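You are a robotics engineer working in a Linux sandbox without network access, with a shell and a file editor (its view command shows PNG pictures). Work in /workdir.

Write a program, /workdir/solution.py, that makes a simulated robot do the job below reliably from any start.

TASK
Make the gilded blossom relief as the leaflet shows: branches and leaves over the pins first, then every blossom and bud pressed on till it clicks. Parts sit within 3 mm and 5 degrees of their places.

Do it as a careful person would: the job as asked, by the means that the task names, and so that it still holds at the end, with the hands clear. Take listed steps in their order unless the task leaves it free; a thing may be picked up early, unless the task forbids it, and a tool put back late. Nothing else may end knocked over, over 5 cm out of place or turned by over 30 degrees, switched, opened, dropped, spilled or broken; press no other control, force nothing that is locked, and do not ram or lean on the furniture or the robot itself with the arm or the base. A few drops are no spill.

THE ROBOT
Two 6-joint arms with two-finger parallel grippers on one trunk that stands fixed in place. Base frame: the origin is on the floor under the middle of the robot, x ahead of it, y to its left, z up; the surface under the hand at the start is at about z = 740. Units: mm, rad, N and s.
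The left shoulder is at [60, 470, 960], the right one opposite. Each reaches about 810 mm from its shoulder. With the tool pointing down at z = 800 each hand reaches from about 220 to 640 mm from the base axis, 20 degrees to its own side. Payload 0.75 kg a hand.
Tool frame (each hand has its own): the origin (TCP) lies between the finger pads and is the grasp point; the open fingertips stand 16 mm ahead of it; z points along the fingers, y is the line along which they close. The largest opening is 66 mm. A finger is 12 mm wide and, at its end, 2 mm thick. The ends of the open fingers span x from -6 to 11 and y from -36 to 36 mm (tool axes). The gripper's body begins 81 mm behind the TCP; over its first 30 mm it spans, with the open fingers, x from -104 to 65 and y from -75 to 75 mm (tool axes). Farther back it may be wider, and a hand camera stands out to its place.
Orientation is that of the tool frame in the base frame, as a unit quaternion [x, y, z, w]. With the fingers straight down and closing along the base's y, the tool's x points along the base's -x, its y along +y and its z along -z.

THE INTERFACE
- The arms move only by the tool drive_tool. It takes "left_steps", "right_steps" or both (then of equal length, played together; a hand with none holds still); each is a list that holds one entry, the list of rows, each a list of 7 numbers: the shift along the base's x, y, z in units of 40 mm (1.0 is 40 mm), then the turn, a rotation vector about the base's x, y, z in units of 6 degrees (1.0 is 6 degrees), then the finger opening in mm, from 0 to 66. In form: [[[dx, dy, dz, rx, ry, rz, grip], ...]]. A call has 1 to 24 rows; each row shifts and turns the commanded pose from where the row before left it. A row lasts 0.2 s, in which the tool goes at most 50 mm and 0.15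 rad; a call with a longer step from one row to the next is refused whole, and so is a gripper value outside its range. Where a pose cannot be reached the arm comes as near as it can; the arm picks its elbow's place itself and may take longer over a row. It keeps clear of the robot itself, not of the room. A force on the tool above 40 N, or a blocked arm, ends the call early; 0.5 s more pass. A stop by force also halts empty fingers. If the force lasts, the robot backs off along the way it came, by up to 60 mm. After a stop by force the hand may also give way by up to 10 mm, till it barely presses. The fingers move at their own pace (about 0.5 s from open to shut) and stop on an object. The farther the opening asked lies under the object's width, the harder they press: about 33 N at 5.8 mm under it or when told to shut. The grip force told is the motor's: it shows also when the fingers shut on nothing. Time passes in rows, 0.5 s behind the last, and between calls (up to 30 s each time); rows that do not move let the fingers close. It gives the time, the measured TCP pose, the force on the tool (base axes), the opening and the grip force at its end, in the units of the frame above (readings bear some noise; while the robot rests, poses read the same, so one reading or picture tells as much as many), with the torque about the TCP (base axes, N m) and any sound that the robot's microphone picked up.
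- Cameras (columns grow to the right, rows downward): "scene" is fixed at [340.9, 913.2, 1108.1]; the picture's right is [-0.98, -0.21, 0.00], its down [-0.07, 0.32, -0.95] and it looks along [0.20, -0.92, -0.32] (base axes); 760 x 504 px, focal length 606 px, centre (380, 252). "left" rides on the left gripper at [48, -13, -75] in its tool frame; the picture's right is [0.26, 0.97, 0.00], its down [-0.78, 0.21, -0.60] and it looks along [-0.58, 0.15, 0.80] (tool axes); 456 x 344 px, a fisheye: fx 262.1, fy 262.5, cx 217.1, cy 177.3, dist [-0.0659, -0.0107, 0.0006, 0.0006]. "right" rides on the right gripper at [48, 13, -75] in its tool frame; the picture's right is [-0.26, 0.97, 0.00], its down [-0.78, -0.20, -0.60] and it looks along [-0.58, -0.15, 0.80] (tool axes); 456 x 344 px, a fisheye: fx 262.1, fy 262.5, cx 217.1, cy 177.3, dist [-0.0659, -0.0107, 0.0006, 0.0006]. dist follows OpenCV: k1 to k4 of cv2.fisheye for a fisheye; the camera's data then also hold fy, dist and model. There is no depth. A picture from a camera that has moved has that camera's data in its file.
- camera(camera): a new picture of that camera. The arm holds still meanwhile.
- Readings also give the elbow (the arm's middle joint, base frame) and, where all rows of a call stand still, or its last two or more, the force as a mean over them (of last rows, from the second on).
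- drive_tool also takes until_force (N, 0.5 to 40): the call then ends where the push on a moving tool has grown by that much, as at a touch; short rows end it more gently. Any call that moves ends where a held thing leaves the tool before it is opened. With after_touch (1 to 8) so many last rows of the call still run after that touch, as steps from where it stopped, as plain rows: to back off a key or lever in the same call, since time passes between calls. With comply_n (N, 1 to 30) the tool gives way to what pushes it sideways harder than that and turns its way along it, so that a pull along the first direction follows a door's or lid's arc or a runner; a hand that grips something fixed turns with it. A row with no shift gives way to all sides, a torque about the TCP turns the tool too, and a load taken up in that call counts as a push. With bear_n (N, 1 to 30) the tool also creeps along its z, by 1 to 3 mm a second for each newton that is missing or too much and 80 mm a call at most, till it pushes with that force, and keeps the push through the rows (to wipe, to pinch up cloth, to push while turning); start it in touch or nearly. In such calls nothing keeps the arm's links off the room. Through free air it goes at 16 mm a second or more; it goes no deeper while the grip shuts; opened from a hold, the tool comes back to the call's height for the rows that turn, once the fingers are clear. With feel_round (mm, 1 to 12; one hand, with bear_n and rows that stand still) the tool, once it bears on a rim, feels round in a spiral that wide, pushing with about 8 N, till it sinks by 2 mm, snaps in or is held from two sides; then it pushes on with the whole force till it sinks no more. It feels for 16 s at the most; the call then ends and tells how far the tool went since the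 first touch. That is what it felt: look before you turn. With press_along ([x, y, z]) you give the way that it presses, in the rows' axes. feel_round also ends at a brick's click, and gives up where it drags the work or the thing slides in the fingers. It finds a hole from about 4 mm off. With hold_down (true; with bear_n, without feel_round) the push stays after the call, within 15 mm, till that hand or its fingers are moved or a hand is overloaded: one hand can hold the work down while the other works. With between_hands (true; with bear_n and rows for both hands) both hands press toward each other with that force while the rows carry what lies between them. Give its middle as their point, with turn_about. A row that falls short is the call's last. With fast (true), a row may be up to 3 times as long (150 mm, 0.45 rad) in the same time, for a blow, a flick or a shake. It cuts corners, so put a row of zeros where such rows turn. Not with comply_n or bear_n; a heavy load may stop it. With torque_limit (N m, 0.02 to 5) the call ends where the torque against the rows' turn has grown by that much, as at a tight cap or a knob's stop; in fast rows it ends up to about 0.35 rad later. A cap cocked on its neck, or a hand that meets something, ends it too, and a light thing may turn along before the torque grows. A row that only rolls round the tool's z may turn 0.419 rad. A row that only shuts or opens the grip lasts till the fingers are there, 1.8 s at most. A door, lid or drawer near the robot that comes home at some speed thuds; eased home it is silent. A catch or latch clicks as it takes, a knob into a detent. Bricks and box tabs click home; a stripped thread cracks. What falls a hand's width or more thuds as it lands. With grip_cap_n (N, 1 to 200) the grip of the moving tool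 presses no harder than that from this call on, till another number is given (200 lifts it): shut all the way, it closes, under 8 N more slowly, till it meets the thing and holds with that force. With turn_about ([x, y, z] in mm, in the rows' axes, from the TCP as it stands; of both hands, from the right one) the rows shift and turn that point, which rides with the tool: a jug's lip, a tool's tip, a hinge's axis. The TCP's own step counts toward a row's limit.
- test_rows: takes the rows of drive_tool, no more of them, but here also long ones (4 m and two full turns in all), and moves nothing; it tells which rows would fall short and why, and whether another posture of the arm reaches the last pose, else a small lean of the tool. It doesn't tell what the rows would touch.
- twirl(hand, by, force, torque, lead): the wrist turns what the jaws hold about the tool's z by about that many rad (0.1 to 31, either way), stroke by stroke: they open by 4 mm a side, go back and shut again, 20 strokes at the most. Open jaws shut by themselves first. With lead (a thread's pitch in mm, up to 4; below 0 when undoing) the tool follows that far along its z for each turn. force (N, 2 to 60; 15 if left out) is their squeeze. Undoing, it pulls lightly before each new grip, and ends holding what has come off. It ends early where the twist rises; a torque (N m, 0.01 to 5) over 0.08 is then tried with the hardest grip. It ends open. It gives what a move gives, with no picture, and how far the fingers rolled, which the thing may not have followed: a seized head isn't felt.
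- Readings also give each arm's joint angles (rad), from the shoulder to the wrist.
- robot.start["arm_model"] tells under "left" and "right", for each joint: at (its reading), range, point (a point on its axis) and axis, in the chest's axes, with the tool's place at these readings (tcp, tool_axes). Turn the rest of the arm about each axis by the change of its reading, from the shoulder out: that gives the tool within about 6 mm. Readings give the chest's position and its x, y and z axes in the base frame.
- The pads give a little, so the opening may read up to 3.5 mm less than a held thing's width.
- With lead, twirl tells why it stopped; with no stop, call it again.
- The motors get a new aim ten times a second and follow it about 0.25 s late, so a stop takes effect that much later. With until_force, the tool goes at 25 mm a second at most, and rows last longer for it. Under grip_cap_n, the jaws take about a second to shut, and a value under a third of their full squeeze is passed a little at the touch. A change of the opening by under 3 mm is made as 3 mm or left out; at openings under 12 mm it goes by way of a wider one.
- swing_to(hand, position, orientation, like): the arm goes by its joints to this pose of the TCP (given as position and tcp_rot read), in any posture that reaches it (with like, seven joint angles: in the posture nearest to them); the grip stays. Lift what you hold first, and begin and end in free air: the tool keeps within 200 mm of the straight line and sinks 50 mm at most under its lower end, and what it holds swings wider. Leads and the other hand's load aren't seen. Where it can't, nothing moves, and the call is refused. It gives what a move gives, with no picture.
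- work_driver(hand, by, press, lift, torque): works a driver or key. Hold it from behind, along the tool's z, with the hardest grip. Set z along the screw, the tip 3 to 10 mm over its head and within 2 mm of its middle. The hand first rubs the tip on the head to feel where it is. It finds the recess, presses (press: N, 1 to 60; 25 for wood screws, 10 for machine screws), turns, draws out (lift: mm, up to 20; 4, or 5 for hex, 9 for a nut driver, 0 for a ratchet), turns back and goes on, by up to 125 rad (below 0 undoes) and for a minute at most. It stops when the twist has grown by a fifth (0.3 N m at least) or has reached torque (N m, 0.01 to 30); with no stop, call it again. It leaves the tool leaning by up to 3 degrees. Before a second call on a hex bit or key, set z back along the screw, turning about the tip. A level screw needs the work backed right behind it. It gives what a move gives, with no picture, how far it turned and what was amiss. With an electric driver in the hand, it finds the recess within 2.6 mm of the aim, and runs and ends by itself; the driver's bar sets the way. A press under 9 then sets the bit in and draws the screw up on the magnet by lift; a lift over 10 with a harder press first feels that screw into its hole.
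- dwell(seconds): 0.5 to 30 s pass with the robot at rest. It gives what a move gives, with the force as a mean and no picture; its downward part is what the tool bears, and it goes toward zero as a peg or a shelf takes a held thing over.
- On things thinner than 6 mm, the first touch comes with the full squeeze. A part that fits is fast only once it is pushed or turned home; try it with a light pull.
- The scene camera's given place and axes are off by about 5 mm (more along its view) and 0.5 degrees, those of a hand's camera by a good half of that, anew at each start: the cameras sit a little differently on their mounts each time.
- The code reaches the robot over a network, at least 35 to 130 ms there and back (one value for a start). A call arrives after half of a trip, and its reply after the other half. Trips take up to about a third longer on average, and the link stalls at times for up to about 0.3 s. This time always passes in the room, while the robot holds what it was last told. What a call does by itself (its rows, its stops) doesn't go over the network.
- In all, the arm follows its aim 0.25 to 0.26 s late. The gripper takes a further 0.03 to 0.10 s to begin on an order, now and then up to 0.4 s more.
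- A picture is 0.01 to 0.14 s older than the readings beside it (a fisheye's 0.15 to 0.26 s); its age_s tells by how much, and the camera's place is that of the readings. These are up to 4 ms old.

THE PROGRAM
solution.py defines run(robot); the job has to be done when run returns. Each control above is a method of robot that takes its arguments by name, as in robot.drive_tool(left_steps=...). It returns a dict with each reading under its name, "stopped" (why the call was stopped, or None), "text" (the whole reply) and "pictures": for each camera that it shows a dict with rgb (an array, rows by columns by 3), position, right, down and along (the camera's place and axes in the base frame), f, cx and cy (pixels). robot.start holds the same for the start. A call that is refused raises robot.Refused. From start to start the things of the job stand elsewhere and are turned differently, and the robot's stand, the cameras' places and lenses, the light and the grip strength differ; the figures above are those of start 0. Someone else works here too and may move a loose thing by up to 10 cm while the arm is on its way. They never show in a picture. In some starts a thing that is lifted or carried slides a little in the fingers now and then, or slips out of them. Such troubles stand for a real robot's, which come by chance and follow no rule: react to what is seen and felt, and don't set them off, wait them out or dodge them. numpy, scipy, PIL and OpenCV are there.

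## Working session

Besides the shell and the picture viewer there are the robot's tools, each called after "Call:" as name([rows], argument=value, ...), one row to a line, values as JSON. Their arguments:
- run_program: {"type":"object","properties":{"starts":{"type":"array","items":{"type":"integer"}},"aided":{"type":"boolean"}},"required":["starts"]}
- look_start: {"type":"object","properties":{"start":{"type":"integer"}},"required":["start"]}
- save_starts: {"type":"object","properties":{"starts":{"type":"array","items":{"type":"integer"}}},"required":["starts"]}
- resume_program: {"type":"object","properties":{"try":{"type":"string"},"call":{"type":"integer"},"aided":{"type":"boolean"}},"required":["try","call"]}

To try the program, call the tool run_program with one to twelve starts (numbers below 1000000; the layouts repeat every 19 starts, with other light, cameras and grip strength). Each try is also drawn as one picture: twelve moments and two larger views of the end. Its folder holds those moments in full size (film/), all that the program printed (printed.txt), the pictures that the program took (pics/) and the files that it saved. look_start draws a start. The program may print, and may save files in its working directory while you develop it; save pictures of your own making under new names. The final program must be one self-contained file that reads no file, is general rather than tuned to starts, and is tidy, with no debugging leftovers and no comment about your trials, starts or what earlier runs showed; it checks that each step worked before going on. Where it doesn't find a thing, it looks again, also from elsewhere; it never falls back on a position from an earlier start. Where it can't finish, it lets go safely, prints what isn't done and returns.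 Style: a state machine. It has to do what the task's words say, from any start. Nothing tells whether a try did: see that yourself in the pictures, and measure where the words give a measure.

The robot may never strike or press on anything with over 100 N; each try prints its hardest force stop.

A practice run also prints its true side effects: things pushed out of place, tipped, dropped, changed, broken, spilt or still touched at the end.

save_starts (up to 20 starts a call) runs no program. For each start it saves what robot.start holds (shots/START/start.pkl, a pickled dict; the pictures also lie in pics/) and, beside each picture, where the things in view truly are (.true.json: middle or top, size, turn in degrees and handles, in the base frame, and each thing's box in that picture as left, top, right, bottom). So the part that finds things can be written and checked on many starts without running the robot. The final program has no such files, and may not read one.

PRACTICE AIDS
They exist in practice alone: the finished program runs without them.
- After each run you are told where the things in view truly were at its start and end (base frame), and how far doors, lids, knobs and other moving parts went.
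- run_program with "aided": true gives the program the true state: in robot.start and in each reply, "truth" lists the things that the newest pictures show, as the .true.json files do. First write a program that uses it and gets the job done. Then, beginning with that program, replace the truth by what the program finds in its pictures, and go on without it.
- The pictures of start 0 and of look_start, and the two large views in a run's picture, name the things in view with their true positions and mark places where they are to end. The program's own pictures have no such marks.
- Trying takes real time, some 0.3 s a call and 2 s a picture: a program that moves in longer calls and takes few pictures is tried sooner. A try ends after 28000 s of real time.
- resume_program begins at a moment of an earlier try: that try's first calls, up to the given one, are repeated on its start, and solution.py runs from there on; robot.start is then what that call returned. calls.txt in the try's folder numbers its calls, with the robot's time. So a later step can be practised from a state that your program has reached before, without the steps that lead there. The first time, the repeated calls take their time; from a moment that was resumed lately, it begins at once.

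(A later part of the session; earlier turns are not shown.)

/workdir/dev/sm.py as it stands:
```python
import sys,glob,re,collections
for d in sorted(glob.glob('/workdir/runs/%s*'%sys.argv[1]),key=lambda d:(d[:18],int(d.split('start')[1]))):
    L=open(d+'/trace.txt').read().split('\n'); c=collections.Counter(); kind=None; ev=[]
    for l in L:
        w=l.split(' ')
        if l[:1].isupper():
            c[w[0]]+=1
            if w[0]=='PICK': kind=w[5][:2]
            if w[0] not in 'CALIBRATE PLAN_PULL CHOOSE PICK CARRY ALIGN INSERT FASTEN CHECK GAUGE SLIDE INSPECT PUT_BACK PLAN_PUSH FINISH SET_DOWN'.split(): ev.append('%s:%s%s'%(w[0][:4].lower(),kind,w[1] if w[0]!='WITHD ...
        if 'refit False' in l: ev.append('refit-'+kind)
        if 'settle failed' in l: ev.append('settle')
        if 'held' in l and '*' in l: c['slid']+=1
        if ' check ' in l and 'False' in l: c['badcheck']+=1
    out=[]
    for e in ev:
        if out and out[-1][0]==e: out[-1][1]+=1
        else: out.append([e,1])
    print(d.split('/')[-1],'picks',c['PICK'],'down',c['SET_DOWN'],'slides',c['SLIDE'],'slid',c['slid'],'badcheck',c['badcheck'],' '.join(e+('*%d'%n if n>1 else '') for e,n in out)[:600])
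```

Call:
run_program(starts=[76,78,250,295,223,271,259,316,337,274,273,328], aided=true)

```text
start 76: the program ran to its end; ended at 1439 s after 1180 calls; force stops 0; side effects: none; picture: runs/048_start76/film.png
truly, at the start (base frame, mm): gilded panel middle [536.0, -75.0, 758.0], turned -91.0 degrees; thick branch middle [387.0, 198.0, 744.0], turned -126.0 degrees; long branch middle [606.0, 191.0, 744.0], turned -132.0 degrees; forked branch middle [356.0, 370.0, 744.0], turned -98.0 degrees; bent branch middle [528.0, 211.0, 744.0], turned -83.0 degrees; leaf rosette middle [620.0, 125.0, 744.0], turned -111.0 degrees; leaf rosette middle [696.0, 197.0, 744.0], turned -66.0 degrees; leaf rosette middle [710.0, 306.0, 744.0], turned 0.0 degrees; white blossom middle [366.0, -298.0, 747.0], turned -85.0 degrees; white blossom middle [505.0, -373.0, 747.0], turned -57.0 degrees; white blossom middle [579.0, -425.0, 747.0], turned -44.0 degrees; white blossom middle [502.0, -548.0, 747.0], turned -11.0 degrees; white blossom middle [736.0, -284.0, 747.0], turned 12.0 degrees; pink blossom middle [442.0, -322.0, 747.0], turned 53.0 degrees; pink blossom middle [395.0, -411.0, 747.0], turned 94.0 degrees; pink blossom middle [614.0, -294.0, 747.0], turned 122.0 degrees
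truly, at the end (base frame, mm): gilded panel middle [541.0, -75.0, 758.0], turned -91.0 degrees; thick branch middle [482.0, 7.0, 764.0], turned -91.0 degrees; long branch middle [579.0, -138.0, 764.0], turned -91.0 degrees; forked branch middle [568.0, 3.0, 764.0], turned -91.0 degrees; bent branch middle [498.0, -135.0, 764.0], turned -91.0 degrees; leaf rosette middle [454.0, -34.0, 764.0], turned 149.0 degrees; leaf rosette middle [540.0, -160.0, 764.0], turned -151.0 degrees; leaf rosette middle [601.0, -56.0, 764.0], turned -31.0 degrees; white blossom middle [486.0, -99.0, 776.0], turned -19.0 degrees; white blossom middle [507.0, -29.0, 776.0], turned 53.0 degrees; white blossom middle [473.0, 31.0, 776.0], turned 54.0 degrees; white blossom middle [591.0, -150.0, 776.0], turned 125.0 degrees; white blossom middle [597.0, 0.0, 776.0], turned 53.0 degrees; pink blossom middle [549.0, -95.0, 776.0], turned 124.0 degrees; pink blossom middle [490.0, -164.0, 776.0], turned -162.0 degrees; pink blossom middle [537.0, 13.0, 776.0], turned 126.0 degrees
The relief is made.
calls 1180 views 175 clock 1439.3 cpu 71 wall 1641

start 78: the program ran to its end; ended at 1436 s after 1262 calls; force stops 0; side effects: none; picture: runs/048_start78/film.png
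truly, at the start (base frame, mm): gilded panel middle [550.0, 16.0, 758.0], turned -92.0 degrees; thick branch middle [382.0, 278.0, 744.0], turned -149.0 degrees; long branch middle [622.0, 291.0, 744.0], turned -122.0 degrees; forked branch middle [441.0, 474.0, 744.0], turned -100.0 degrees; bent branch middle [510.0, 308.0, 744.0], turned -85.0 degrees; leaf rosette middle [696.0, 215.0, 744.0], turned -89.0 degrees; leaf rosette middle [686.0, 289.0, 744.0], turned -63.0 degrees; leaf rosette middle [680.0, 388.0, 744.0], turned -32.0 degrees; white blossom middle [355.0, -162.0, 747.0], turned -67.0 degrees; white blossom middle [447.0, -190.0, 747.0], turned -29.0 degrees; white blossom middle [502.0, -255.0, 747.0], turned -4.0 degrees; white blossom middle [428.0, -422.0, 747.0], turned -25.0 degrees; white blossom middle [642.0, -221.0, 747.0], turned 20.0 degrees; pink blossom middle [440.0, -249.0, 747.0], turned 65.0 degrees; pink blossom middle [564.0, -309.0, 747.0], turned 107.0 degrees; pink blossom middle [576.0, -219.0, 747.0], turned 109.0 degrees
truly, at the end (base frame, mm): gilded panel middle [540.0, 0.0, 758.0], turned -89.0 degrees; thick branch middle [478.0, 79.0, 764.0], turned -89.0 degrees; long branch middle [580.0, -62.0, 764.0], turned -89.0 degrees; forked branch middle [564.0, 78.0, 764.0], turned -89.0 degrees; bent branch middle [499.0, -61.0, 764.0], turned -89.0 degrees; leaf rosette middle [541.0, -85.0, 764.0], turned -150.0 degrees; leaf rosette middle [599.0, 21.0, 764.0], turned -89.0 degrees; leaf rosette middle [452.0, 38.0, 764.0], turned -148.0 degrees; white blossom middle [504.0, 44.0, 776.0], turned -16.0 degrees; white blossom middle [592.0, -74.0, 776.0], turned 55.0 degrees; white blossom middle [468.0, 104.0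, 776.0], turned 56.0 degrees; white blossom middle [486.0, -26.0, 776.0], turned 55.0 degrees; white blossom middle [594.0, 76.0, 776.0], turned 56.0 degrees; pink blossom middle [548.0, -20.0, 776.0], turned 126.0 degrees; pink blossom middle [626.0, -28.0, 776.0], turned 128.0 degrees; pink blossom middle [533.0, 88.0, 776.0], turned 127.0 degrees
The relief is made.
calls 1262 views 179 clock 1435.9 cpu 70 wall 1697

start 250: the program ran to its end; ended at 1293 s after 1081 calls; force stops 0; side effects: none; picture: runs/048_start250/film.png
truly, at the start (base frame, mm): gilded panel middle [549.0, 2.0, 758.0], turned -90.0 degrees; thick branch middle [470.0, 272.0, 744.0], turned -101.0 degrees; long branch middle [631.0, 319.0, 744.0], turned -113.0 degrees; forked branch middle [503.0, 479.0, 744.0], turned -71.0 degrees; bent branch middle [404.0, 299.0, 744.0], turned -102.0 degrees; leaf rosette middle [634.0, 207.0, 744.0], turned -76.0 degrees; leaf rosette middle [729.0, 231.0, 744.0], turned -71.0 degrees; leaf rosette middle [674.0, 308.0, 744.0], turned -75.0 degrees; white blossom middle [341.0, -80.0, 747.0], turned -120.0 degrees; white blossom middle [532.0, -265.0, 747.0], turned -63.0 degrees; white blossom middle [687.0, -340.0, 747.0], turned -60.0 degrees; white blossom middle [396.0, -397.0, 747.0], turned -32.0 degrees; white blossom middle [644.0, -228.0, 747.0], turned 36.0 degrees; pink blossom middle [372.0, -168.0, 747.0], turned 45.0 degrees; pink blossom middle [580.0, -326.0, 747.0], turned 83.0 degrees; pink blossom middle [582.0, -206.0, 747.0], turned 122.0 degrees
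truly, at the end (base frame, mm): gilded panel middle [543.0, -1.0, 758.0], turned -94.0 degrees; thick branch middle [488.0, 83.0, 764.0], turned -94.0 degrees; long branch middle [577.0, -67.0, 764.0], turned -94.0 degrees; forked branch middle [574.0, 74.0, 764.0], turned -94.0 degrees; bent branch middle [497.0, -59.0, 764.0], turned -94.0 degrees; leaf rosette middle [604.0, 15.0, 764.0], turned -93.0 degrees; leaf rosette middle [537.0, -86.0, 764.0], turned -154.0 degrees; leaf rosette middle [459.0, 44.0, 764.0], turned -152.0 degrees; white blossom middle [511.0, 46.0, 776.0], turned -93.0 degrees; white blossom middle [487.0, -23.0, 776.0], turned -22.0 degrees; white blossom middle [603.0, 70.0, 776.0], turned -20.0 degrees; white blossom middle [588.0, -79.0, 776.0], turned 50.0 degrees; white blossom middle [480.0, 108.0, 776.0], turned 124.0 degrees; pink blossom middle [626.0, -37.0, 776.0], turned 51.0 degrees; pink blossom middle [544.0, 87.0, 776.0], turned 122.0 degrees; pink blossom middle [587.0, 121.0, 776.0], turned -166.0 degrees
The relief is made.
calls 1081 views 171 clock 1292.8 cpu 69 wall 1527

start 295: the program ran to its end; ended at 1650 s after 1309 calls; force stops 0; side effects: none; picture: runs/048_start295/film.png
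truly, at the start (base frame, mm): gilded panel middle [506.0, 25.0, 758.0], turned -103.0 degrees; thick branch middle [322.0, 291.0, 744.0], turned -107.0 degrees; long branch middle [621.0, 318.0, 744.0], turned -140.0 degrees; forked branch middle [579.0, 472.0, 744.0], turned -72.0 degrees; bent branch middle [559.0, 303.0, 744.0], turned -110.0 degrees; leaf rosette middle [712.0, 207.0, 744.0], turned -106.0 degrees; leaf rosette middle [734.0, 280.0, 744.0], turned -56.0 degrees; leaf rosette middle [776.0, 375.0, 744.0], turned -4.0 degrees; white blossom middle [406.0, -192.0, 747.0], turned -88.0 degrees; white blossom middle [517.0, -263.0, 747.0], turned -56.0 degrees; white blossom middle [574.0, -339.0, 747.0], turned -47.0 degrees; white blossom middle [429.0, -422.0, 747.0], turned 0.0 degrees; white blossom middle [662.0, -243.0, 747.0], turned 24.0 degrees; pink blossom middle [456.0, -268.0, 747.0], turned 89.0 degrees; pink blossom middle [635.0, -351.0, 747.0], turned 118.0 degrees; pink blossom middle [587.0, -192.0, 747.0], turned 110.0 degrees
truly, at the end (base frame, mm): gilded panel middle [506.0, 23.0, 758.0], turned -95.0 degrees; thick branch middle [452.0, 108.0, 764.0], turned -95.0 degrees; long branch middle [539.0, -44.0, 764.0], turned -95.0 degrees; forked branch middle [538.0, 98.0, 764.0], turned -95.0 degrees; bent branch middle [458.0, -34.0, 764.0], turned -95.0 degrees; leaf rosette middle [567.0, 37.0, 764.0], turned -35.0 degrees; leaf rosette middle [422.0, 70.0, 764.0], turned 145.0 degrees; leaf rosette middle [498.0, -62.0, 764.0], turned -96.0 degrees; white blossom middle [475.0, 71.0, 776.0], turned -21.0 degrees; white blossom middle [449.0, 3.0, 776.0], turned -23.0 degrees; white blossom middle [445.0, 134.0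, 776.0], turned 50.0 degrees; white blossom middle [549.0, -56.0, 776.0], turned 121.0 degrees; white blossom middle [567.0, 93.0, 776.0], turned 48.0 degrees; pink blossom middle [448.0, -63.0, 776.0], turned -167.0 degrees; pink blossom middle [552.0, 144.0, 776.0], turned -167.0 degrees; pink blossom middle [508.0, 111.0, 776.0], turned 121.0 degrees
The relief is made.
calls 1309 views 203 clock 1650.0 cpu 111 wall 1850

start 223: the program ran to its end; ended at 1484 s after 1276 calls; force stops 0; side effects: none; picture: runs/048_start223/film.png
truly, at the start (base frame, mm): gilded panel middle [493.0, 13.0, 758.0], turned -94.0 degrees; thick branch middle [391.0, 280.0, 744.0], turned -111.0 degrees; long branch middle [586.0, 327.0, 744.0], turned -99.0 degrees; forked branch middle [570.0, 452.0, 744.0], turned -86.0 degrees; bent branch middle [536.0, 294.0, 744.0], turned -72.0 degrees; leaf rosette middle [655.0, 188.0, 744.0], turned -75.0 degrees; leaf rosette middle [728.0, 256.0, 744.0], turned -54.0 degrees; leaf rosette middle [727.0, 337.0, 744.0], turned -43.0 degrees; white blossom middle [372.0, -194.0, 747.0], turned -120.0 degrees; white blossom middle [509.0, -275.0, 747.0], turned -41.0 degrees; white blossom middle [666.0, -312.0, 747.0], turned -8.0 degrees; white blossom middle [379.0, -291.0, 747.0], turned -10.0 degrees; white blossom middle [651.0, -190.0, 747.0], turned 6.0 degrees; pink blossom middle [443.0, -239.0, 747.0], turned 69.0 degrees; pink blossom middle [439.0, -299.0, 747.0], turned 81.0 degrees; pink blossom middle [669.0, -104.0, 747.0], turned 137.0 degrees
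truly, at the end (base frame, mm): gilded panel middle [495.0, 2.0, 758.0], turned -88.0 degrees; thick branch middle [431.0, 80.0, 764.0], turned -88.0 degrees; long branch middle [536.0, -59.0, 764.0], turned -88.0 degrees; forked branch middle [517.0, 80.0, 764.0], turned -88.0 degrees; bent branch middle [455.0, -60.0, 764.0], turned -88.0 degrees; leaf rosette middle [553.0, 24.0, 764.0], turned -147.0 degrees; leaf rosette middle [498.0, -83.0, 764.0], turned -147.0 degrees; leaf rosette middle [406.0, 38.0, 764.0], turned -87.0 degrees; white blossom middle [441.0, -26.0, 776.0], turned -88.0 degrees; white blossom middle [458.0, 46.0, 776.0], turned 58.0 degrees; white blossom middle [421.0, 104.0, 776.0], turned 58.0 degrees; white blossom middle [548.0, -71.0, 776.0], turned 55.0 degrees; white blossom middle [547.0, 79.0, 776.0], turned 57.0 degrees; pink blossom middle [581.0, -24.0, 776.0], turned 57.0 degrees; pink blossom middle [503.0, -18.0, 776.0], turned -159.0 degrees; pink blossom middle [525.0, 128.0, 776.0], turned -159.0 degrees
The relief is made.
calls 1276 views 187 clock 1484.2 cpu 67 wall 1699

start 271: the program ran to its end; ended at 1423 s after 1214 calls; force stops 0; side effects: none; picture: runs/048_start271/film.png
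truly, at the start (base frame, mm): gilded panel middle [496.0, 37.0, 758.0], turned -83.0 degrees; thick branch middle [438.0, 298.0, 744.0], turned -114.0 degrees; long branch middle [594.0, 317.0, 744.0], turned -124.0 degrees; forked branch middle [488.0, 496.0, 744.0], turned -77.0 degrees; bent branch middle [527.0, 316.0, 744.0], turned -98.0 degrees; leaf rosette middle [669.0, 216.0, 744.0], turned -109.0 degrees; leaf rosette middle [664.0, 294.0, 744.0], turned -79.0 degrees; leaf rosette middle [724.0, 320.0, 744.0], turned -68.0 degrees; white blossom middle [319.0, -79.0, 747.0], turned -103.0 degrees; white blossom middle [511.0, -261.0, 747.0], turned -49.0 degrees; white blossom middle [712.0, -226.0, 747.0], turned -56.0 degrees; white blossom middle [320.0, -295.0, 747.0], turned -24.0 degrees; white blossom middle [649.0, -183.0, 747.0], turned 34.0 degrees; pink blossom middle [416.0, -190.0, 747.0], turned 72.0 degrees; pink blossom middle [516.0, -375.0, 747.0], turned 117.0 degrees; pink blossom middle [569.0, -198.0, 747.0], turned 123.0 degrees
truly, at the end (base frame, mm): gilded panel middle [488.0, 28.0, 758.0], turned -84.0 degrees; thick branch middle [419.0, 102.0, 764.0], turned -84.0 degrees; long branch middle [533.0, -31.0, 764.0], turned -84.0 degrees; forked branch middle [505.0, 108.0, 764.0], turned -84.0 degrees; bent branch middle [453.0, -37.0, 764.0], turned -84.0 degrees; leaf rosette middle [397.0, 58.0, 764.0], turned 157.0 degrees; leaf rosette middle [545.0, 54.0, 764.0], turned -84.0 degrees; leaf rosette middle [497.0, -57.0, 764.0], turned -144.0 degrees; white blossom middle [436.0, -3.0, 776.0], turned -85.0 degrees; white blossom middle [449.0, 69.0, 776.0], turned 61.0 degrees; white blossom middle [535.0, 108.0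, 776.0], turned -12.0 degrees; white blossom middle [546.0, -41.0, 776.0], turned 60.0 degrees; white blossom middle [407.0, 125.0, 776.0], turned 133.0 degrees; pink blossom middle [448.0, -67.0, 776.0], turned 132.0 degrees; pink blossom middle [576.0, 7.0, 776.0], turned 132.0 degrees; pink blossom middle [474.0, 115.0, 776.0], turned 132.0 degrees
The relief is made.
calls 1214 views 186 clock 1423.4 cpu 80 wall 1629

start 259: the program ran to its end; ended at 1382 s after 1152 calls; force stops 0; side effects: none; picture: runs/048_start259/film.png
truly, at the start (base frame, mm): gilded panel middle [542.0, 21.0, 758.0], turned -92.0 degrees; thick branch middle [396.0, 304.0, 744.0], turned -130.0 degrees; long branch middle [631.0, 309.0, 744.0], turned -115.0 degrees; forked branch middle [594.0, 466.0, 744.0], turned -81.0 degrees; bent branch middle [512.0, 306.0, 744.0], turned -91.0 degrees; leaf rosette middle [699.0, 138.0, 744.0], turned -87.0 degrees; leaf rosette middle [760.0, 298.0, 744.0], turned -42.0 degrees; leaf rosette middle [750.0, 387.0, 744.0], turned -57.0 degrees; white blossom middle [449.0, -211.0, 747.0], turned -91.0 degrees; white blossom middle [388.0, -171.0, 747.0], turned -83.0 degrees; white blossom middle [587.0, -338.0, 747.0], turned -32.0 degrees; white blossom middle [515.0, -382.0, 747.0], turned 5.0 degrees; white blossom middle [642.0, -225.0, 747.0], turned 36.0 degrees; pink blossom middle [444.0, -314.0, 747.0], turned 40.0 degrees; pink blossom middle [461.0, -371.0, 747.0], turned 102.0 degrees; pink blossom middle [571.0, -182.0, 747.0], turned 96.0 degrees
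truly, at the end (base frame, mm): gilded panel middle [534.0, 6.0, 758.0], turned -92.0 degrees; thick branch middle [476.0, 88.0, 764.0], turned -92.0 degrees; long branch middle [571.0, -58.0, 764.0], turned -92.0 degrees; forked branch middle [561.0, 83.0, 764.0], turned -92.0 degrees; bent branch middle [490.0, -53.0, 764.0], turned -92.0 degrees; leaf rosette middle [594.0, 24.0, 764.0], turned 148.0 degrees; leaf rosette middle [531.0, -79.0, 764.0], turned -152.0 degrees; leaf rosette middle [448.0, 48.0, 764.0], turned 149.0 degrees; white blossom middle [582.0, -70.0, 776.0], turned -20.0 degrees; white blossom middle [501.0, 52.0, 776.0], turned -19.0 degrees; white blossom middle [467.0, 113.0, 776.0], turned 54.0 degrees; white blossom middle [479.0, -17.0, 776.0], turned 51.0 degrees; white blossom middle [591.0, 80.0, 776.0], turned 52.0 degrees; pink blossom middle [482.0, -83.0, 776.0], turned 124.0 degrees; pink blossom middle [541.0, -14.0, 776.0], turned -164.0 degrees; pink blossom middle [618.0, -26.0, 776.0], turned 125.0 degrees
The relief is made.
calls 1152 views 179 clock 1381.6 cpu 66 wall 1569

start 316: the program ran to its end; ended at 1367 s after 1133 calls; force stops 0; side effects: none; picture: runs/048_start316/film.png
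truly, at the start (base frame, mm): gilded panel middle [542.0, 21.0, 758.0], turned -92.0 degrees; thick branch middle [396.0, 304.0, 744.0], turned -130.0 degrees; long branch middle [631.0, 309.0, 744.0], turned -115.0 degrees; forked branch middle [594.0, 466.0, 744.0], turned -81.0 degrees; bent branch middle [512.0, 306.0, 744.0], turned -91.0 degrees; leaf rosette middle [699.0, 138.0, 744.0], turned -87.0 degrees; leaf rosette middle [760.0, 298.0, 744.0], turned -42.0 degrees; leaf rosette middle [750.0, 387.0, 744.0], turned -57.0 degrees; white blossom middle [449.0, -211.0, 747.0], turned -91.0 degrees; white blossom middle [388.0, -171.0, 747.0], turned -83.0 degrees; white blossom middle [587.0, -338.0, 747.0], turned -32.0 degrees; white blossom middle [515.0, -382.0, 747.0], turned 5.0 degrees; white blossom middle [642.0, -225.0, 747.0], turned 36.0 degrees; pink blossom middle [444.0, -314.0, 747.0], turned 40.0 degrees; pink blossom middle [461.0, -371.0, 747.0], turned 102.0 degrees; pink blossom middle [571.0, -182.0, 747.0], turned 96.0 degrees
truly, at the end (base frame, mm): gilded panel middle [540.0, 19.0, 758.0], turned -92.0 degrees; thick branch middle [483.0, 101.0, 764.0], turned -92.0 degrees; long branch middle [577.0, -45.0, 764.0], turned -92.0 degrees; forked branch middle [568.0, 96.0, 764.0], turned -92.0 degrees; bent branch middle [496.0, -40.0, 764.0], turned -92.0 degrees; leaf rosette middle [600.0, 37.0, 764.0], turned 148.0 degrees; leaf rosette middle [537.0, -66.0, 764.0], turned -152.0 degrees; leaf rosette middle [454.0, 61.0, 764.0], turned 148.0 degrees; white blossom middle [588.0, -58.0, 776.0], turned -20.0 degrees; white blossom middle [507.0, 65.0, 776.0], turned -20.0 degrees; white blossom middle [474.0, 126.0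, 776.0], turned 55.0 degrees; white blossom middle [485.0, -4.0, 776.0], turned 52.0 degrees; white blossom middle [598.0, 92.0, 776.0], turned 53.0 degrees; pink blossom middle [487.0, -69.0, 776.0], turned 123.0 degrees; pink blossom middle [548.0, -1.0, 776.0], turned -165.0 degrees; pink blossom middle [624.0, -14.0, 776.0], turned 124.0 degrees
The relief is made.
calls 1133 views 180 clock 1367.2 cpu 64 wall 1539

start 337: the program ran to its end; ended at 1282 s after 1120 calls; force stops 0; side effects: none; picture: runs/048_start337/film.png
truly, at the start (base frame, mm): gilded panel middle [493.0, 13.0, 758.0], turned -94.0 degrees; thick branch middle [391.0, 279.0, 744.0], turned -111.0 degrees; long branch middle [586.0, 327.0, 744.0], turned -99.0 degrees; forked branch middle [570.0, 451.0, 744.0], turned -86.0 degrees; bent branch middle [536.0, 294.0, 744.0], turned -72.0 degrees; leaf rosette middle [655.0, 188.0, 744.0], turned -76.0 degrees; leaf rosette middle [728.0, 256.0, 744.0], turned -54.0 degrees; leaf rosette middle [727.0, 337.0, 744.0], turned -43.0 degrees; white blossom middle [372.0, -194.0, 747.0], turned -120.0 degrees; white blossom middle [509.0, -275.0, 747.0], turned -41.0 degrees; white blossom middle [666.0, -312.0, 747.0], turned -8.0 degrees; white blossom middle [379.0, -292.0, 747.0], turned -10.0 degrees; white blossom middle [650.0, -190.0, 747.0], turned 6.0 degrees; pink blossom middle [443.0, -239.0, 747.0], turned 69.0 degrees; pink blossom middle [439.0, -299.0, 747.0], turned 81.0 degrees; pink blossom middle [669.0, -104.0, 747.0], turned 137.0 degrees
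truly, at the end (base frame, mm): gilded panel middle [498.0, -3.0, 758.0], turned -89.0 degrees; thick branch middle [437.0, 77.0, 764.0], turned -89.0 degrees; long branch middle [537.0, -65.0, 764.0], turned -89.0 degrees; forked branch middle [523.0, 75.0, 764.0], turned -89.0 degrees; bent branch middle [457.0, -64.0, 764.0], turned -89.0 degrees; leaf rosette middle [558.0, 17.0, 764.0], turned -149.0 degrees; leaf rosette middle [499.0, -88.0, 764.0], turned -150.0 degrees; leaf rosette middle [411.0, 36.0, 764.0], turned -148.0 degrees; white blossom middle [444.0, -29.0, 776.0], turned -90.0 degrees; white blossom middle [463.0, 42.0, 776.0], turned 55.0 degrees; white blossom middle [428.0, 102.0, 776.0], turned 55.0 degrees; white blossom middle [549.0, -77.0, 776.0], turned 54.0 degrees; white blossom middle [553.0, 73.0, 776.0], turned 55.0 degrees; pink blossom middle [449.0, -93.0, 776.0], turned -162.0 degrees; pink blossom middle [533.0, 122.0, 776.0], turned -162.0 degrees; pink blossom middle [507.0, -23.0, 776.0], turned -90.0 degrees
The relief is made.
calls 1120 views 174 clock 1281.8 cpu 66 wall 1462

start 274: the program ran to its end; ended at 1427 s after 1180 calls; force stops 0; side effects: none; picture: runs/048_start274/film.png
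truly, at the start (base frame, mm): gilded panel middle [491.0, 0.0, 758.0], turned -93.0 degrees; thick branch middle [329.0, 292.0, 744.0], turned -143.0 degrees; long branch middle [609.0, 271.0, 744.0], turned -144.0 degrees; forked branch middle [469.0, 462.0, 744.0], turned -82.0 degrees; bent branch middle [476.0, 279.0, 744.0], turned -108.0 degrees; leaf rosette middle [676.0, 186.0, 744.0], turned -78.0 degrees; leaf rosette middle [707.0, 294.0, 744.0], turned -87.0 degrees; leaf rosette middle [644.0, 377.0, 744.0], turned -64.0 degrees; white blossom middle [318.0, -85.0, 747.0], turned -74.0 degrees; white blossom middle [512.0, -266.0, 747.0], turned -48.0 degrees; white blossom middle [683.0, -339.0, 747.0], turned -23.0 degrees; white blossom middle [311.0, -294.0, 747.0], turned 13.0 degrees; white blossom middle [652.0, -134.0, 747.0], turned 8.0 degrees; pink blossom middle [449.0, -255.0, 747.0], turned 94.0 degrees; pink blossom middle [460.0, -356.0, 747.0], turned 73.0 degrees; pink blossom middle [612.0, -204.0, 747.0], turned 105.0 degrees
truly, at the end (base frame, mm): gilded panel middle [491.0, -15.0, 758.0], turned -91.0 degrees; thick branch middle [432.0, 66.0, 764.0], turned -91.0 degrees; long branch middle [528.0, -78.0, 764.0], turned -91.0 degrees; forked branch middle [517.0, 62.0, 764.0], turned -91.0 degrees; bent branch middle [448.0, -75.0, 764.0], turned -91.0 degrees; leaf rosette middle [551.0, 4.0, 764.0], turned -91.0 degrees; leaf rosette middle [404.0, 26.0, 764.0], turned 149.0 degrees; leaf rosette middle [489.0, -100.0, 764.0], turned -151.0 degrees; white blossom middle [457.0, 31.0, 776.0], turned -18.0 degrees; white blossom middle [540.0, -91.0, 776.0], turned 53.0 degrees; white blossom middle [423.0, 91.0,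 776.0], turned 56.0 degrees; white blossom middle [436.0, -39.0, 776.0], turned 53.0 degrees; white blossom middle [547.0, 59.0, 776.0], turned -20.0 degrees; pink blossom middle [498.0, -35.0, 776.0], turned -163.0 degrees; pink blossom middle [439.0, -104.0, 776.0], turned 124.0 degrees; pink blossom middle [487.0, 73.0, 776.0], turned 126.0 degrees
The relief is made.
calls 1180 views 187 clock 1427.3 cpu 95 wall 1656

start 273: the program ran to its end; ended at 1406 s after 1161 calls; force stops 0; side effects: none; picture: runs/048_start273/film.png
truly, at the start (base frame, mm): gilded panel middle [495.0, 49.0, 758.0], turned -89.0 degrees; thick branch middle [436.0, 299.0, 744.0], turned -121.0 degrees; long branch middle [594.0, 317.0, 744.0], turned -124.0 degrees; forked branch middle [385.0, 481.0, 744.0], turned -89.0 degrees; bent branch middle [524.0, 327.0, 744.0], turned -112.0 degrees; leaf rosette middle [677.0, 100.0, 744.0], turned -59.0 degrees; leaf rosette middle [662.0, 250.0, 744.0], turned -88.0 degrees; leaf rosette middle [695.0, 389.0, 744.0], turned -69.0 degrees; white blossom middle [409.0, -205.0, 747.0], turned -92.0 degrees; white blossom middle [519.0, -253.0, 747.0], turned -42.0 degrees; white blossom middle [703.0, -312.0, 747.0], turned -50.0 degrees; white blossom middle [430.0, -340.0, 747.0], turned 8.0 degrees; white blossom middle [650.0, -221.0, 747.0], turned 48.0 degrees; pink blossom middle [369.0, -262.0, 747.0], turned 100.0 degrees; pink blossom middle [488.0, -348.0, 747.0], turned 107.0 degrees; pink blossom middle [510.0, -141.0, 747.0], turned 132.0 degrees
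truly, at the end (base frame, mm): gilded panel middle [495.0, 38.0, 758.0], turned -79.0 degrees; thick branch middle [419.0, 105.0, 764.0], turned -79.0 degrees; long branch middle [545.0, -17.0, 764.0], turned -79.0 degrees; forked branch middle [504.0, 119.0, 764.0], turned -79.0 degrees; bent branch middle [466.0, -30.0, 764.0], turned -78.0 degrees; leaf rosette middle [512.0, -46.0, 764.0], turned -138.0 degrees; leaf rosette middle [402.0, 59.0, 764.0], turned 162.0 degrees; leaf rosette middle [549.0, 69.0, 764.0], turned -139.0 degrees; white blossom middle [559.0, -26.0, 776.0], turned -5.0 degrees; white blossom middle [452.0, 75.0, 776.0], turned 65.0 degrees; white blossom middle [406.0, 127.0, 776.0], turned 67.0 degrees; white blossom middle [446.0, 2.0, 776.0], turned 66.0 degrees; white blossom middle [534.0, 122.0, 776.0], turned 66.0 degrees; pink blossom middle [507.0, 20.0, 776.0], turned 65.0 degrees; pink blossom middle [584.0, 25.0, 776.0], turned 138.0 degrees; pink blossom middle [472.0, 123.0, 776.0], turned 138.0 degrees
The relief is made.
calls 1161 views 179 clock 1405.5 cpu 67 wall 1620

start 328: the program ran to its end; ended at 1284 s after 1102 calls; force stops 0; side effects: none; picture: runs/048_start328/film.png
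truly, at the start (base frame, mm): gilded panel middle [496.0, 37.0, 758.0], turned -83.0 degrees; thick branch middle [438.0, 298.0, 744.0], turned -114.0 degrees; long branch middle [595.0, 317.0, 744.0], turned -124.0 degrees; forked branch middle [489.0, 496.0, 744.0], turned -77.0 degrees; bent branch middle [527.0, 316.0, 744.0], turned -98.0 degrees; leaf rosette middle [669.0, 215.0, 744.0], turned -109.0 degrees; leaf rosette middle [664.0, 294.0, 744.0], turned -79.0 degrees; leaf rosette middle [724.0, 319.0, 744.0], turned -68.0 degrees; white blossom middle [319.0, -79.0, 747.0], turned -103.0 degrees; white blossom middle [511.0, -262.0, 747.0], turned -49.0 degrees; white blossom middle [711.0, -226.0, 747.0], turned -56.0 degrees; white blossom middle [320.0, -296.0, 747.0], turned -24.0 degrees; white blossom middle [649.0, -183.0, 747.0], turned 34.0 degrees; pink blossom middle [416.0, -191.0, 747.0], turned 72.0 degrees; pink blossom middle [515.0, -375.0, 747.0], turned 117.0 degrees; pink blossom middle [569.0, -198.0, 747.0], turned 123.0 degrees
truly, at the end (base frame, mm): gilded panel middle [494.0, 32.0, 758.0], turned -84.0 degrees; thick branch middle [426.0, 106.0, 764.0], turned -84.0 degrees; long branch middle [539.0, -28.0, 764.0], turned -84.0 degrees; forked branch middle [512.0, 111.0, 764.0], turned -84.0 degrees; bent branch middle [458.0, -33.0, 764.0], turned -84.0 degrees; leaf rosette middle [404.0, 62.0, 764.0], turned 156.0 degrees; leaf rosette middle [552.0, 57.0, 764.0], turned -144.0 degrees; leaf rosette middle [502.0, -53.0, 764.0], turned -144.0 degrees; white blossom middle [442.0, 1.0, 776.0], turned -85.0 degrees; white blossom middle [455.0, 73.0, 776.0], turned 61.0 degrees; white blossom middle [542.0, 111.0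, 776.0], turned -13.0 degrees; white blossom middle [551.0, -38.0, 776.0], turned 59.0 degrees; white blossom middle [414.0, 129.0, 776.0], turned 135.0 degrees; pink blossom middle [453.0, -63.0, 776.0], turned 130.0 degrees; pink blossom middle [582.0, 10.0, 776.0], turned 132.0 degrees; pink blossom middle [481.0, 119.0, 776.0], turned 131.0 degrees
The relief is made.
calls 1102 views 175 clock 1284.1 cpu 64 wall 1498
```

```bash
cd /workdir/dev; python3 sm.py 048
```

```text
048_start76 picks 24 down 4 slides 5 slid 10 badcheck 3 with:wh with:pi pres:bu#1044
048_start78 picks 24 down 4 slides 5 slid 10 badcheck 1 with:le*4 with:wh with:pi with:bu*2
048_start223 picks 26 down 6 slides 4 slid 9 badcheck 0 sear:None#51 with:pi*2 with:bu*2
048_start250 picks 24 down 4 slides 5 slid 5 badcheck 3 with:pi
048_start259 picks 26 down 6 slides 5 slid 14 badcheck 1 sear:None#51 with:wh*2
048_start271 picks 27 down 6 slides 5 slid 7 badcheck 1 reco:fo#255 hunt:fo#255 with:le*2 with:bu
048_start273 picks 24 down 4 slides 6 slid 8 badcheck 1 sear:None#51 with:pi with:bu*2 pres:bu#1083
048_start274 picks 24 down 3 slides 4 slid 6 badcheck 1 sear:None#51 refit-le hunt:le#342 with:wh with:pi*4 with:bu
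048_start295 picks 29 down 6 slides 5 slid 11 badcheck 1 sear:None#51 reco:th#161 hunt:th#161 hunt:th#195 reco:lo#261 hunt:lo#261 with:wh pres:bu#1089 with:bu pres:bu#1229
048_start316 picks 26 down 6 slides 6 slid 10 badcheck 3 sear:None#51
048_start328 picks 25 down 5 slides 5 slid 7 badcheck 3 pres:bu#938
048_start337 picks 24 down 4 slides 4 slid 7 badcheck 3 sear:None#51 with:pi
```

View /workdir/runs/048_start295/film.png

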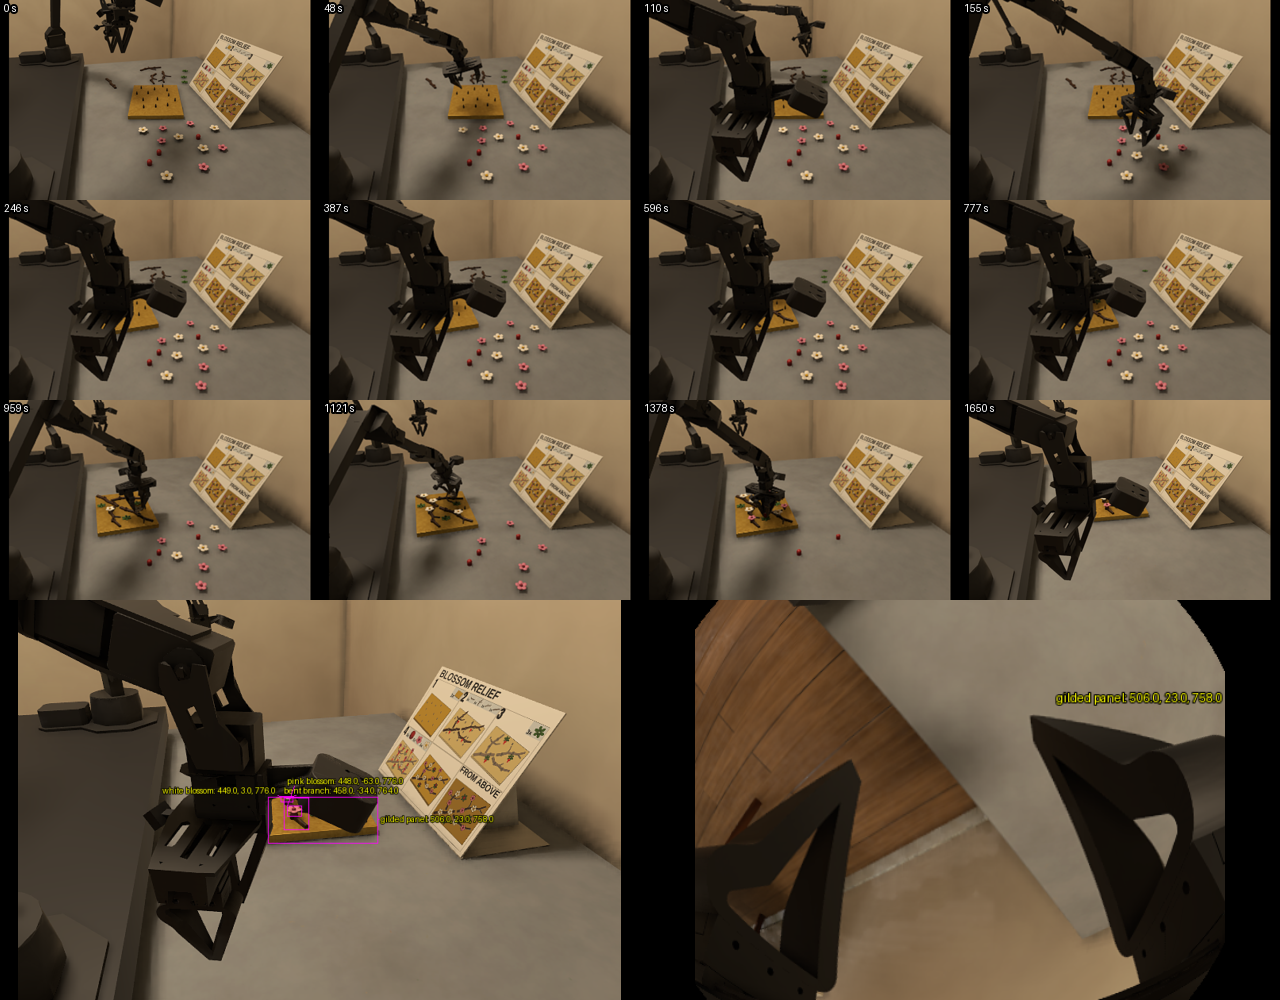

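```bash
cd /workdir/dev; cat src/a_geometry.py src/b_shapes.py
```

```text
"""Makes the gilded blossom relief.

The hand cameras find the panel and the parts by laying solid models of them on the pictures, and the same fits keep
the arms calibrated. The panel is drawn within reach, the branches and the leaf rosettes are threaded over its pins,
every blossom and bud is pressed on till it clicks, and the panel is pushed back. `Job` is the state machine.

Lengths are in mm, angles in rad and forces in N. A pose is a 4 x 4 matrix, in the base frame unless told otherwise.
"""
from functools import cache, cached_property
from itertools import chain, combinations, islice, permutations, product

import cv2
import numpy as np
from scipy.linalg import block_diag
from scipy.optimize import linear_sum_assignment
from scipy.spatial.transform import Rotation

UP = np.array([0., 0., 1.])
DEG = np.pi / 180


# ---------------------------------------------------------------- geometry

def first(items):
    return items[0]


def rx(a):
    return np.array([[1, 0, 0], [0, np.cos(a), -np.sin(a)], [0, np.sin(a), np.cos(a)]])


def ry(a):
    return np.array([[np.cos(a), 0, np.sin(a)], [0, 1, 0], [-np.sin(a), 0, np.cos(a)]])


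def rz(a):
    return np.array([[np.cos(a), -np.sin(a), 0], [np.sin(a), np.cos(a), 0], [0, 0, 1]])


def expm(vector):
    return cv2.Rodrigues(np.asarray(vector, float))[0]


def logm(matrix):
    return Rotation.from_matrix(matrix).as_rotvec()


def frame(rotation=np.eye(3), position=(0, 0, 0)):
    pose = np.eye(4)
    pose[:3, :3], pose[:3, 3] = rotation, position
    return pose


def shift(*position):
    return frame(position=np.ravel(position))


def flat(x, y, z, yaw):
    """A level pose."""
    return frame(rz(yaw), (x, y, z))


def inv(pose):
    return frame(pose[:3, :3].T, -pose[:3, :3].T @ pose[:3, 3])


def apply(pose, points):
    return np.asarray(points) @ pose[:3, :3].T + pose[:3, 3]


def twist(six):
    """The pose for a rotation vector followed by a shift."""
    return frame(expm(six[:3]), six[3:])


def untwist(pose):
    return np.r_[logm(pose[:3, :3]), pose[:3, 3]]


def yaw_of(pose):
    return np.arctan2(pose[1, 0] - pose[0, 1], pose[0, 0] + pose[1, 1])


def heading_of(vector):
    return np.arctan2(vector[1], vector[0])


def lean_of(pose):
    return np.arccos(np.clip(pose[2, 2], -1, 1))


def wrap(angle, period=2 * np.pi):
    return (angle + period / 2) % period - period / 2


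def norm(vector):
    return np.linalg.norm(vector, axis=-1)


def apart(a, b):
    """The level distance between two poses."""
    return norm(a[:2, 3] - b[:2, 3])


def spread(*sigmas):
    """A covariance from standard deviations."""
    return np.diag(np.square(np.hstack(sigmas)))


def pointing(heading, tilt):
    """A tool that points down, leans out towards the heading and closes across it."""
    return rz(heading) @ ry(np.pi - tilt)


def way_between(a, b):
    """Evenly spaced poses from one to another."""
    turn = logm(b[:3, :3] @ a[:3, :3].T)
    return [frame(expm(turn * share) @ a[:3, :3], a[:3, 3] + (b - a)[:3, 3] * share) for share in np.linspace(0, 1, 8)]


# ---------------------------------------------------------------- what the things look like

COLOURS = {'table': (160, 150, 135), 'gold': (195, 140, 45), 'pin': (38, 27, 17), 'wood': (80, 52, 36),
           'pink': (215, 112, 118), 'ruby': (135, 42, 48), 'white': (240, 220, 190), 'amber': (205, 145, 42),
           'green': (120, 160, 75), 'red': (160, 38, 30), 'finger': (35, 30, 25)}
MATERIAL = {name: number for number, name in enumerate(COLOURS)}
CIRCLE = np.stack([np.cos(np.arange(32) * np.pi / 16), np.sin(np.arange(32) * np.pi / 16)], 1)


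class Hull:
    """A convex solid given by its corners. Among others it is drawn as if it lay `lift` mm higher."""

    def __init__(self, colour, corners, lift=0):
        self.colour, self.corners = colour, np.asarray(corners, float)
        self.middle = self.corners.mean(0)
        self.radius = norm(self.corners - self.middle).max()
        self.key = self.middle + lift * UP

    def placed(self, pose):
        solid = Hull(self.colour, apply(pose, self.corners))
        solid.key = apply(pose, self.key)
        return solid

    def rim(self, eye):
        """The outline as seen from a point."""
        rays = self.corners - eye
        rays /= norm(rays)[:, None]
        axis = rays.mean(0) / norm(rays.mean(0))
        if (rays @ axis).min() < .05:
            axis = -UP
        side = np.cross(axis, [.6, .8, .013])
        seen = np.stack([rays @ side, rays @ np.cross(axis, side)], 1) / np.maximum(rays @ axis, 1e-3)[:, None]
        return self.corners[cv2.convexHull(seen.astype(np.float32) * 1000, returnPoints=False)[:, 0]]


class Ellipsoid:
    """A solid like `Hull`, given by its middle and its half axes."""

    def __init__(self, colour, middle, axes, lift=0):
        self.colour, self.middle, self.axes = colour, np.asarray(middle, float), np.asarray(axes, float)
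        self.radius = norm(self.axes.T).max()
        self.key = self.middle + lift * UP

    def placed(self, pose):
        solid = Ellipsoid(self.colour, apply(pose, self.middle), pose[:3, :3] @ self.axes)
        solid.key = apply(pose, self.key)
        return solid

    def rim(self, eye):
        c = np.linalg.solve(self.axes, eye - self.middle)
        a = np.cross(c, [.6, .8, .013])
        b = np.cross(c, a)
        circle = CIRCLE @ np.array([a / norm(a), b / norm(b)]) * np.sqrt(max(1 - 1 / (c @ c), 1e-6))
        return (c / (c @ c) + circle) @ self.axes.T + self.middle


def moved(solids, pose):
    return [solid.placed(pose) for solid in solids]


def lathe(colour, x, y, profile, lift=0):
    """A round solid from pairs of radius and height."""
    return Hull(colour, [(x + r * c, y + r * s, z) for r, z in profile for c, s in CIRCLE], lift)


def hole(x, y, radius, height, lift):
    return lathe('pin', x, y, [(radius, height), (radius, height + .02)], lift)


def ring(colour, x, y, radius, height):
    return [lathe(colour, x, y, [(radius, 0), (radius, height)]), hole(x, y, 4.2, height, 18), hole(x, y, 4.2, 0, -18)]


def petals(colour, count, out, height, rise, sizes):
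    turns = [rz(2 * np.pi * k / count) for k in range(count)]
    return [Ellipsoid(colour, turn @ [out, 0, height], turn @ ry(-rise) @ np.diag(sizes)) for turn in turns]


FINGER_TIP = np.array([(x, y, 16.9) for x in (-1.1, 8.9) for y in (-.1, 1.85)])
FINGER_WAIST = np.array([(x, y, -35) for x in (-19.8, 19.2) for y in (5.05, 24.5)])
FINGER_ROOT = np.array([(x, y, z) for x in (-21, 21)
                        for y, z in ((4.6, -30), (23, -30), (33, -35), (37, -44), (37, -64), (7, -64))])


def finger_solids(opening):
    """Both fingers' wedges, then their roots, in the tool's axes."""
    return [Hull('finger', (corners + [0, opening / 2, 0]) * [1, side, 1])
            for corners in (np.vstack([FINGER_TIP, FINGER_WAIST]), FINGER_ROOT) for side in (1, -1)]


class Kind:
    """A sort of thing. Its origin is on its underside; `discs` (x, y, radius, top) cover it.

    It looks alike in `folds` turns, and its colour shows at about the height `level`. `skin` is points on it, and
    `bared` is how it looks when light falls on its underside."""

    def __init__(self, name, colour, solids, folds, level, discs, holes=((0, 0),)):
        self.name, self.colour, self.solids, self.level, self.upright = name, colour, solids, level, self
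        self.period, self.attitude, self.bared = 2 * np.pi / folds, np.eye(4), solids
        self.turns = [frame(rz(yaw)) for yaw in np.linspace(0, 2 * np.pi, min(folds, 24), False)]
        self.discs, self.holes = np.array(discs, float), np.array(holes, float)
        self.skin = np.vstack([solid.rim(solid.middle + eye) for solid in solids for eye in np.eye(3) * 1e4])
        self.skin[:, 2] = np.minimum(self.skin[:, 2], self.discs[:, 3].max())
        self.radius = norm(self.skin[:, :2]).max()
        self.cell = 5. if self.radius > 150 else 2. if self.radius > 40 else 1.25
        self.yaws = np.linspace(0, self.period, int(np.ceil(self.period * self.radius / self.cell / 2.5)), False)

    @cached_property
    def plans(self):
        return self.stencils(1e4 * UP)

    def stencils(self, eye):
        """For each yaw, weights on a level grid as the eye sees it: over 0 on the kind's colour, under 0 round it."""
        half, stencils = int(1.1 * self.radius / self.cell) + 7, []
        for yaw in self.yaws:
            inside = np.zeros((2 * half + 1,) * 2, np.uint8)
            for solid in self.solids:
                if solid.colour == self.colour:
                    rays = solid.rim(eye @ rz(yaw)) @ rz(yaw).T - eye
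                    rim = (eye + rays * (self.level - eye[2]) / rays[:, 2:])[:, :2] / self.cell + half
                    rim = rim - (rim - rim.mean(0)) * .04
                    cv2.fillPoly(inside, [np.round(rim * 16).astype(np.int32)], 1, shift=4)
            halo = cv2.dilate(inside, cv2.getStructuringElement(cv2.MORPH_ELLIPSE, (9, 9))) - inside
            stencils.append((inside / inside.sum() - halo / halo.sum()).astype(np.float32))
        return stencils


class Tumbled(Kind):
    """A kind as it lies after a fall; `attitude` is the upright kind's pose in its axes."""

    def __init__(self, upright, rotation):
        heights = upright.skin @ rotation[2]
        attitude = frame(rotation, (*-rotation[:2, 2] * upright.level, -heights.min()))
        middles = apply(attitude, upright.discs[:, [0, 1, 3]] * (1, 1, .5))
        radii = np.hypot(upright.discs[:, 2], upright.discs[:, 3] / 2)
        discs = np.c_[middles[:, :2], radii, np.minimum(middles[:, 2] + radii, np.ptp(heights))]
        super().__init__('tumbled ' + upright.name, upright.colour, moved(upright.bared, attitude), 1,
                         np.ptp(heights) / 2, discs)
        self.upright, self.attitude = upright, attitude


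def blossom(name, colour, heart, out, length, width):
    crown = petals(colour, 5, out, 10.9, .22, (length, width, 1.5))
    crown.append(Ellipsoid(heart, (0, 0, 11.7), np.diag([4.53, 4.53, 3.2]), 14))
    socket = [(7.3, 0), (7.3, 8)]
    kind = Kind(name, colour, crown + [lathe('pin', 0, 0, socket, -14)], 5, 11, [(0, 0, out + length, 14)])
    kind.bared = crown + [lathe(colour, 0, 0, socket, -14), hole(0, 0, 2.4, 0, -40)]
    return kind


def branch(name, holes, *limbs):
    """Limbs are chains of (u, v, width, height) in the panel's axes; the origin lies between the holes."""
    middle = np.mean(holes, 0)
    holes = holes - middle
    section = [(-1, 0), (1, 0)] + [(np.cos(a), .5 + .5 * np.sin(a)) for a in np.linspace(0, np.pi, 11)]
    solids, discs, spans = [], [(x, y, 9, 9) for x, y in holes], []
    for limb in limbs:
        knots = np.array(limb, float) - [*middle, 0, 0]
        for a, b in zip(knots, knots[1:]):
            length = norm((b - a)[:2])
            step = (b - a) / length
            a, b = [end + inset * step if norm(holes - end[:2]).min() < 1 else end for end, inset in ((a, 6), (b, -6))]
            across = np.array([-step[1], step[0]])
            solids.append(Hull('wood', [(*(k[:2] + across * s * k[2] / 2), z * k[3])
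                                        for k in (a, b) for s, z in section]))
            discs += [(x, y, w / 2 + .5, h) for x, y, w, h in np.linspace(a, b, int(length / 5) + 1)]
            spans.append((a, b))
    for x, y in holes:
        solids += ring('wood', x, y, 8.9, 9)
    kind = Kind(name, 'wood', solids, 1, 5, discs, holes)
    kind.spans, kind.middle = spans, middle
    return kind


WHITE = blossom('white blossom', 'white', 'amber', 10.36, 7.58, 6.87)
PINK = blossom('pink blossom', 'pink', 'ruby', 9.25, 6.05, 5.78)
BUD = Kind('bud', 'red', [lathe('red', 0, 0, [(7.48, 0), (7.48, 11)]), hole(0, 0, 2.8, 0, -20),
                          Ellipsoid('red', (0, 0, 10), np.diag([7.95, 7.95, 8.6]))], 360, 10, [(0, 0, 8, 19)])
LEAF = Kind('leaf rosette', 'green',
            petals('green', 6, 12.41, 5, .138, (6.92, 4.72, 2.94)) + ring('green', 0, 0, 8.4, 8.2),
            6, 5, [(0, 0, 19.3, 8.2)])
BRANCHES = [
    branch('thick branch', [(-105, -70), (-45, -35)],
           [(-141.8, -99.9, 15.4, 9.3), (-105, -70, 14.6, 9.1), (-73.1, -57.9, 14.1, 9.4), (-45, -35, 13.3, 9.4),
            (-18.2, -19.9, 13, 9)]),
    branch('long branch', [(20, 8), (75, 50)],
           [(-6.3, -12.2, 12.9, 8.9), (20, 8, 12.1, 8.8), (44.6, 34.2, 11, 9.2), (75, 50, 10.5, 8.6),
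            (105.8, 64.2, 9.2, 9), (133.2, 92.4, 8.1, 8.8)],
           [(44.6, 33.6, 7.8, 6.2), (42.1, 56, 5.9, 6.2), (34.3, 75.5, 4.2, 6.2)],
           [(108, 63.7, 7.5, 6.2), (135.9, 56.2, 4.5, 6.2)]),
    branch('forked branch', [(-88, -5), (-75, 55)],
           [(-77.9, -44.1, 12.6, 8.9), (-88, -5, 11.8, 8.6), (-87.8, 26.1, 10.3, 9.2), (-75, 55, 9.4, 8.9),
            (-62, 96.2, 8.1, 9)],
           [(-86.9, 26.1, 7.3, 6.2), (-60, 30.2, 6, 6.2), (-40, 45.8, 4.3, 6.2)],
           [(-88.7, 26, 7.4, 6.2), (-102.1, 26.1, 5.9, 6.2), (-116.1, 32.1, 4, 6.2)]),
    branch('bent branch', [(25, -55), (90, -50)],
           [(-14.3, -35.8, 12.9, 8.7), (25, -55, 12, 8.6), (58.2, -46.9, 10.8, 9.1), (90, -50, 9.5, 8.6),
            (136.1, -29.8, 8.7, 8.7)],
           [(58.8, -45.4, 7.5, 6.2), (72.1, -20.9, 4.3, 6.2)])]
CLICKING = [BUD, PINK, WHITE]
KINDS = BRANCHES + [LEAF] + CLICKING


@cache
def attitudes(kind):
    """A kind turned over in steps, a branch about its length."""
    if kind in BRANCHES:
        length = np.r_[kind.spans[0][0][:2] / norm(kind.spans[0][0][:2]), 0]
        turns = [expm(length * angle) for angle in np.arange(1, 8) * np.pi / 4]
    else:
        spins = [0] if kind is BUD else [0, kind.period / 2]
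        turns = [ry(lean * DEG) @ rz(spin) for lean in (30, 60, 90, 120, 150) for spin in spins] + [ry(np.pi)]
    return [kind] + [Tumbled(kind, turn) for turn in turns]


# The leaflet's design, in the panel's axes: u along its long side, v up the picture.
LEAF_PINS = [(-20, 60), (85, 0), (-40, -87)]
PINK_PINS = [(-125, 36), (-88, -5), (20, 8), (30, 85), (90, -50)]
WHITE_PINS = [(-105, -70), (-75, 55), (-45, -35), (25, -55), (75, 50)]
PINS = np.array(LEAF_PINS + PINK_PINS + WHITE_PINS, float)
HALF_PANEL = np.array([149.3, 109.1])
FACE, SHOULDER, PIN_TOP = 20., 29., 36.2  # heights over the table: the panel, the step in a pin, a pin's tip
PIN_TIP = [(2.44, 28.5)] + [(2.44 * np.cos(a), 32.7 + 3.3 * np.sin(a)) for a in np.linspace(0, 1.45, 5)]
PANEL = Kind('panel', 'gold',
             [Hull('gold', [(*(HALF_PANEL * (u, v)), z) for u in (-1, 1) for v in (-1, 1) for z in (0, FACE)], -1e6)]
             + [lathe('pin', u, v, [(3.65, FACE), (3.65, 28.5)], -4) for u, v in PINS]
             + [lathe('pin', u, v, PIN_TIP) for u, v in PINS],
             2, FACE, [(0, 0, norm(HALF_PANEL), 0)] + [(u, v, 3.7, PIN_TOP) for u, v in PINS])
```

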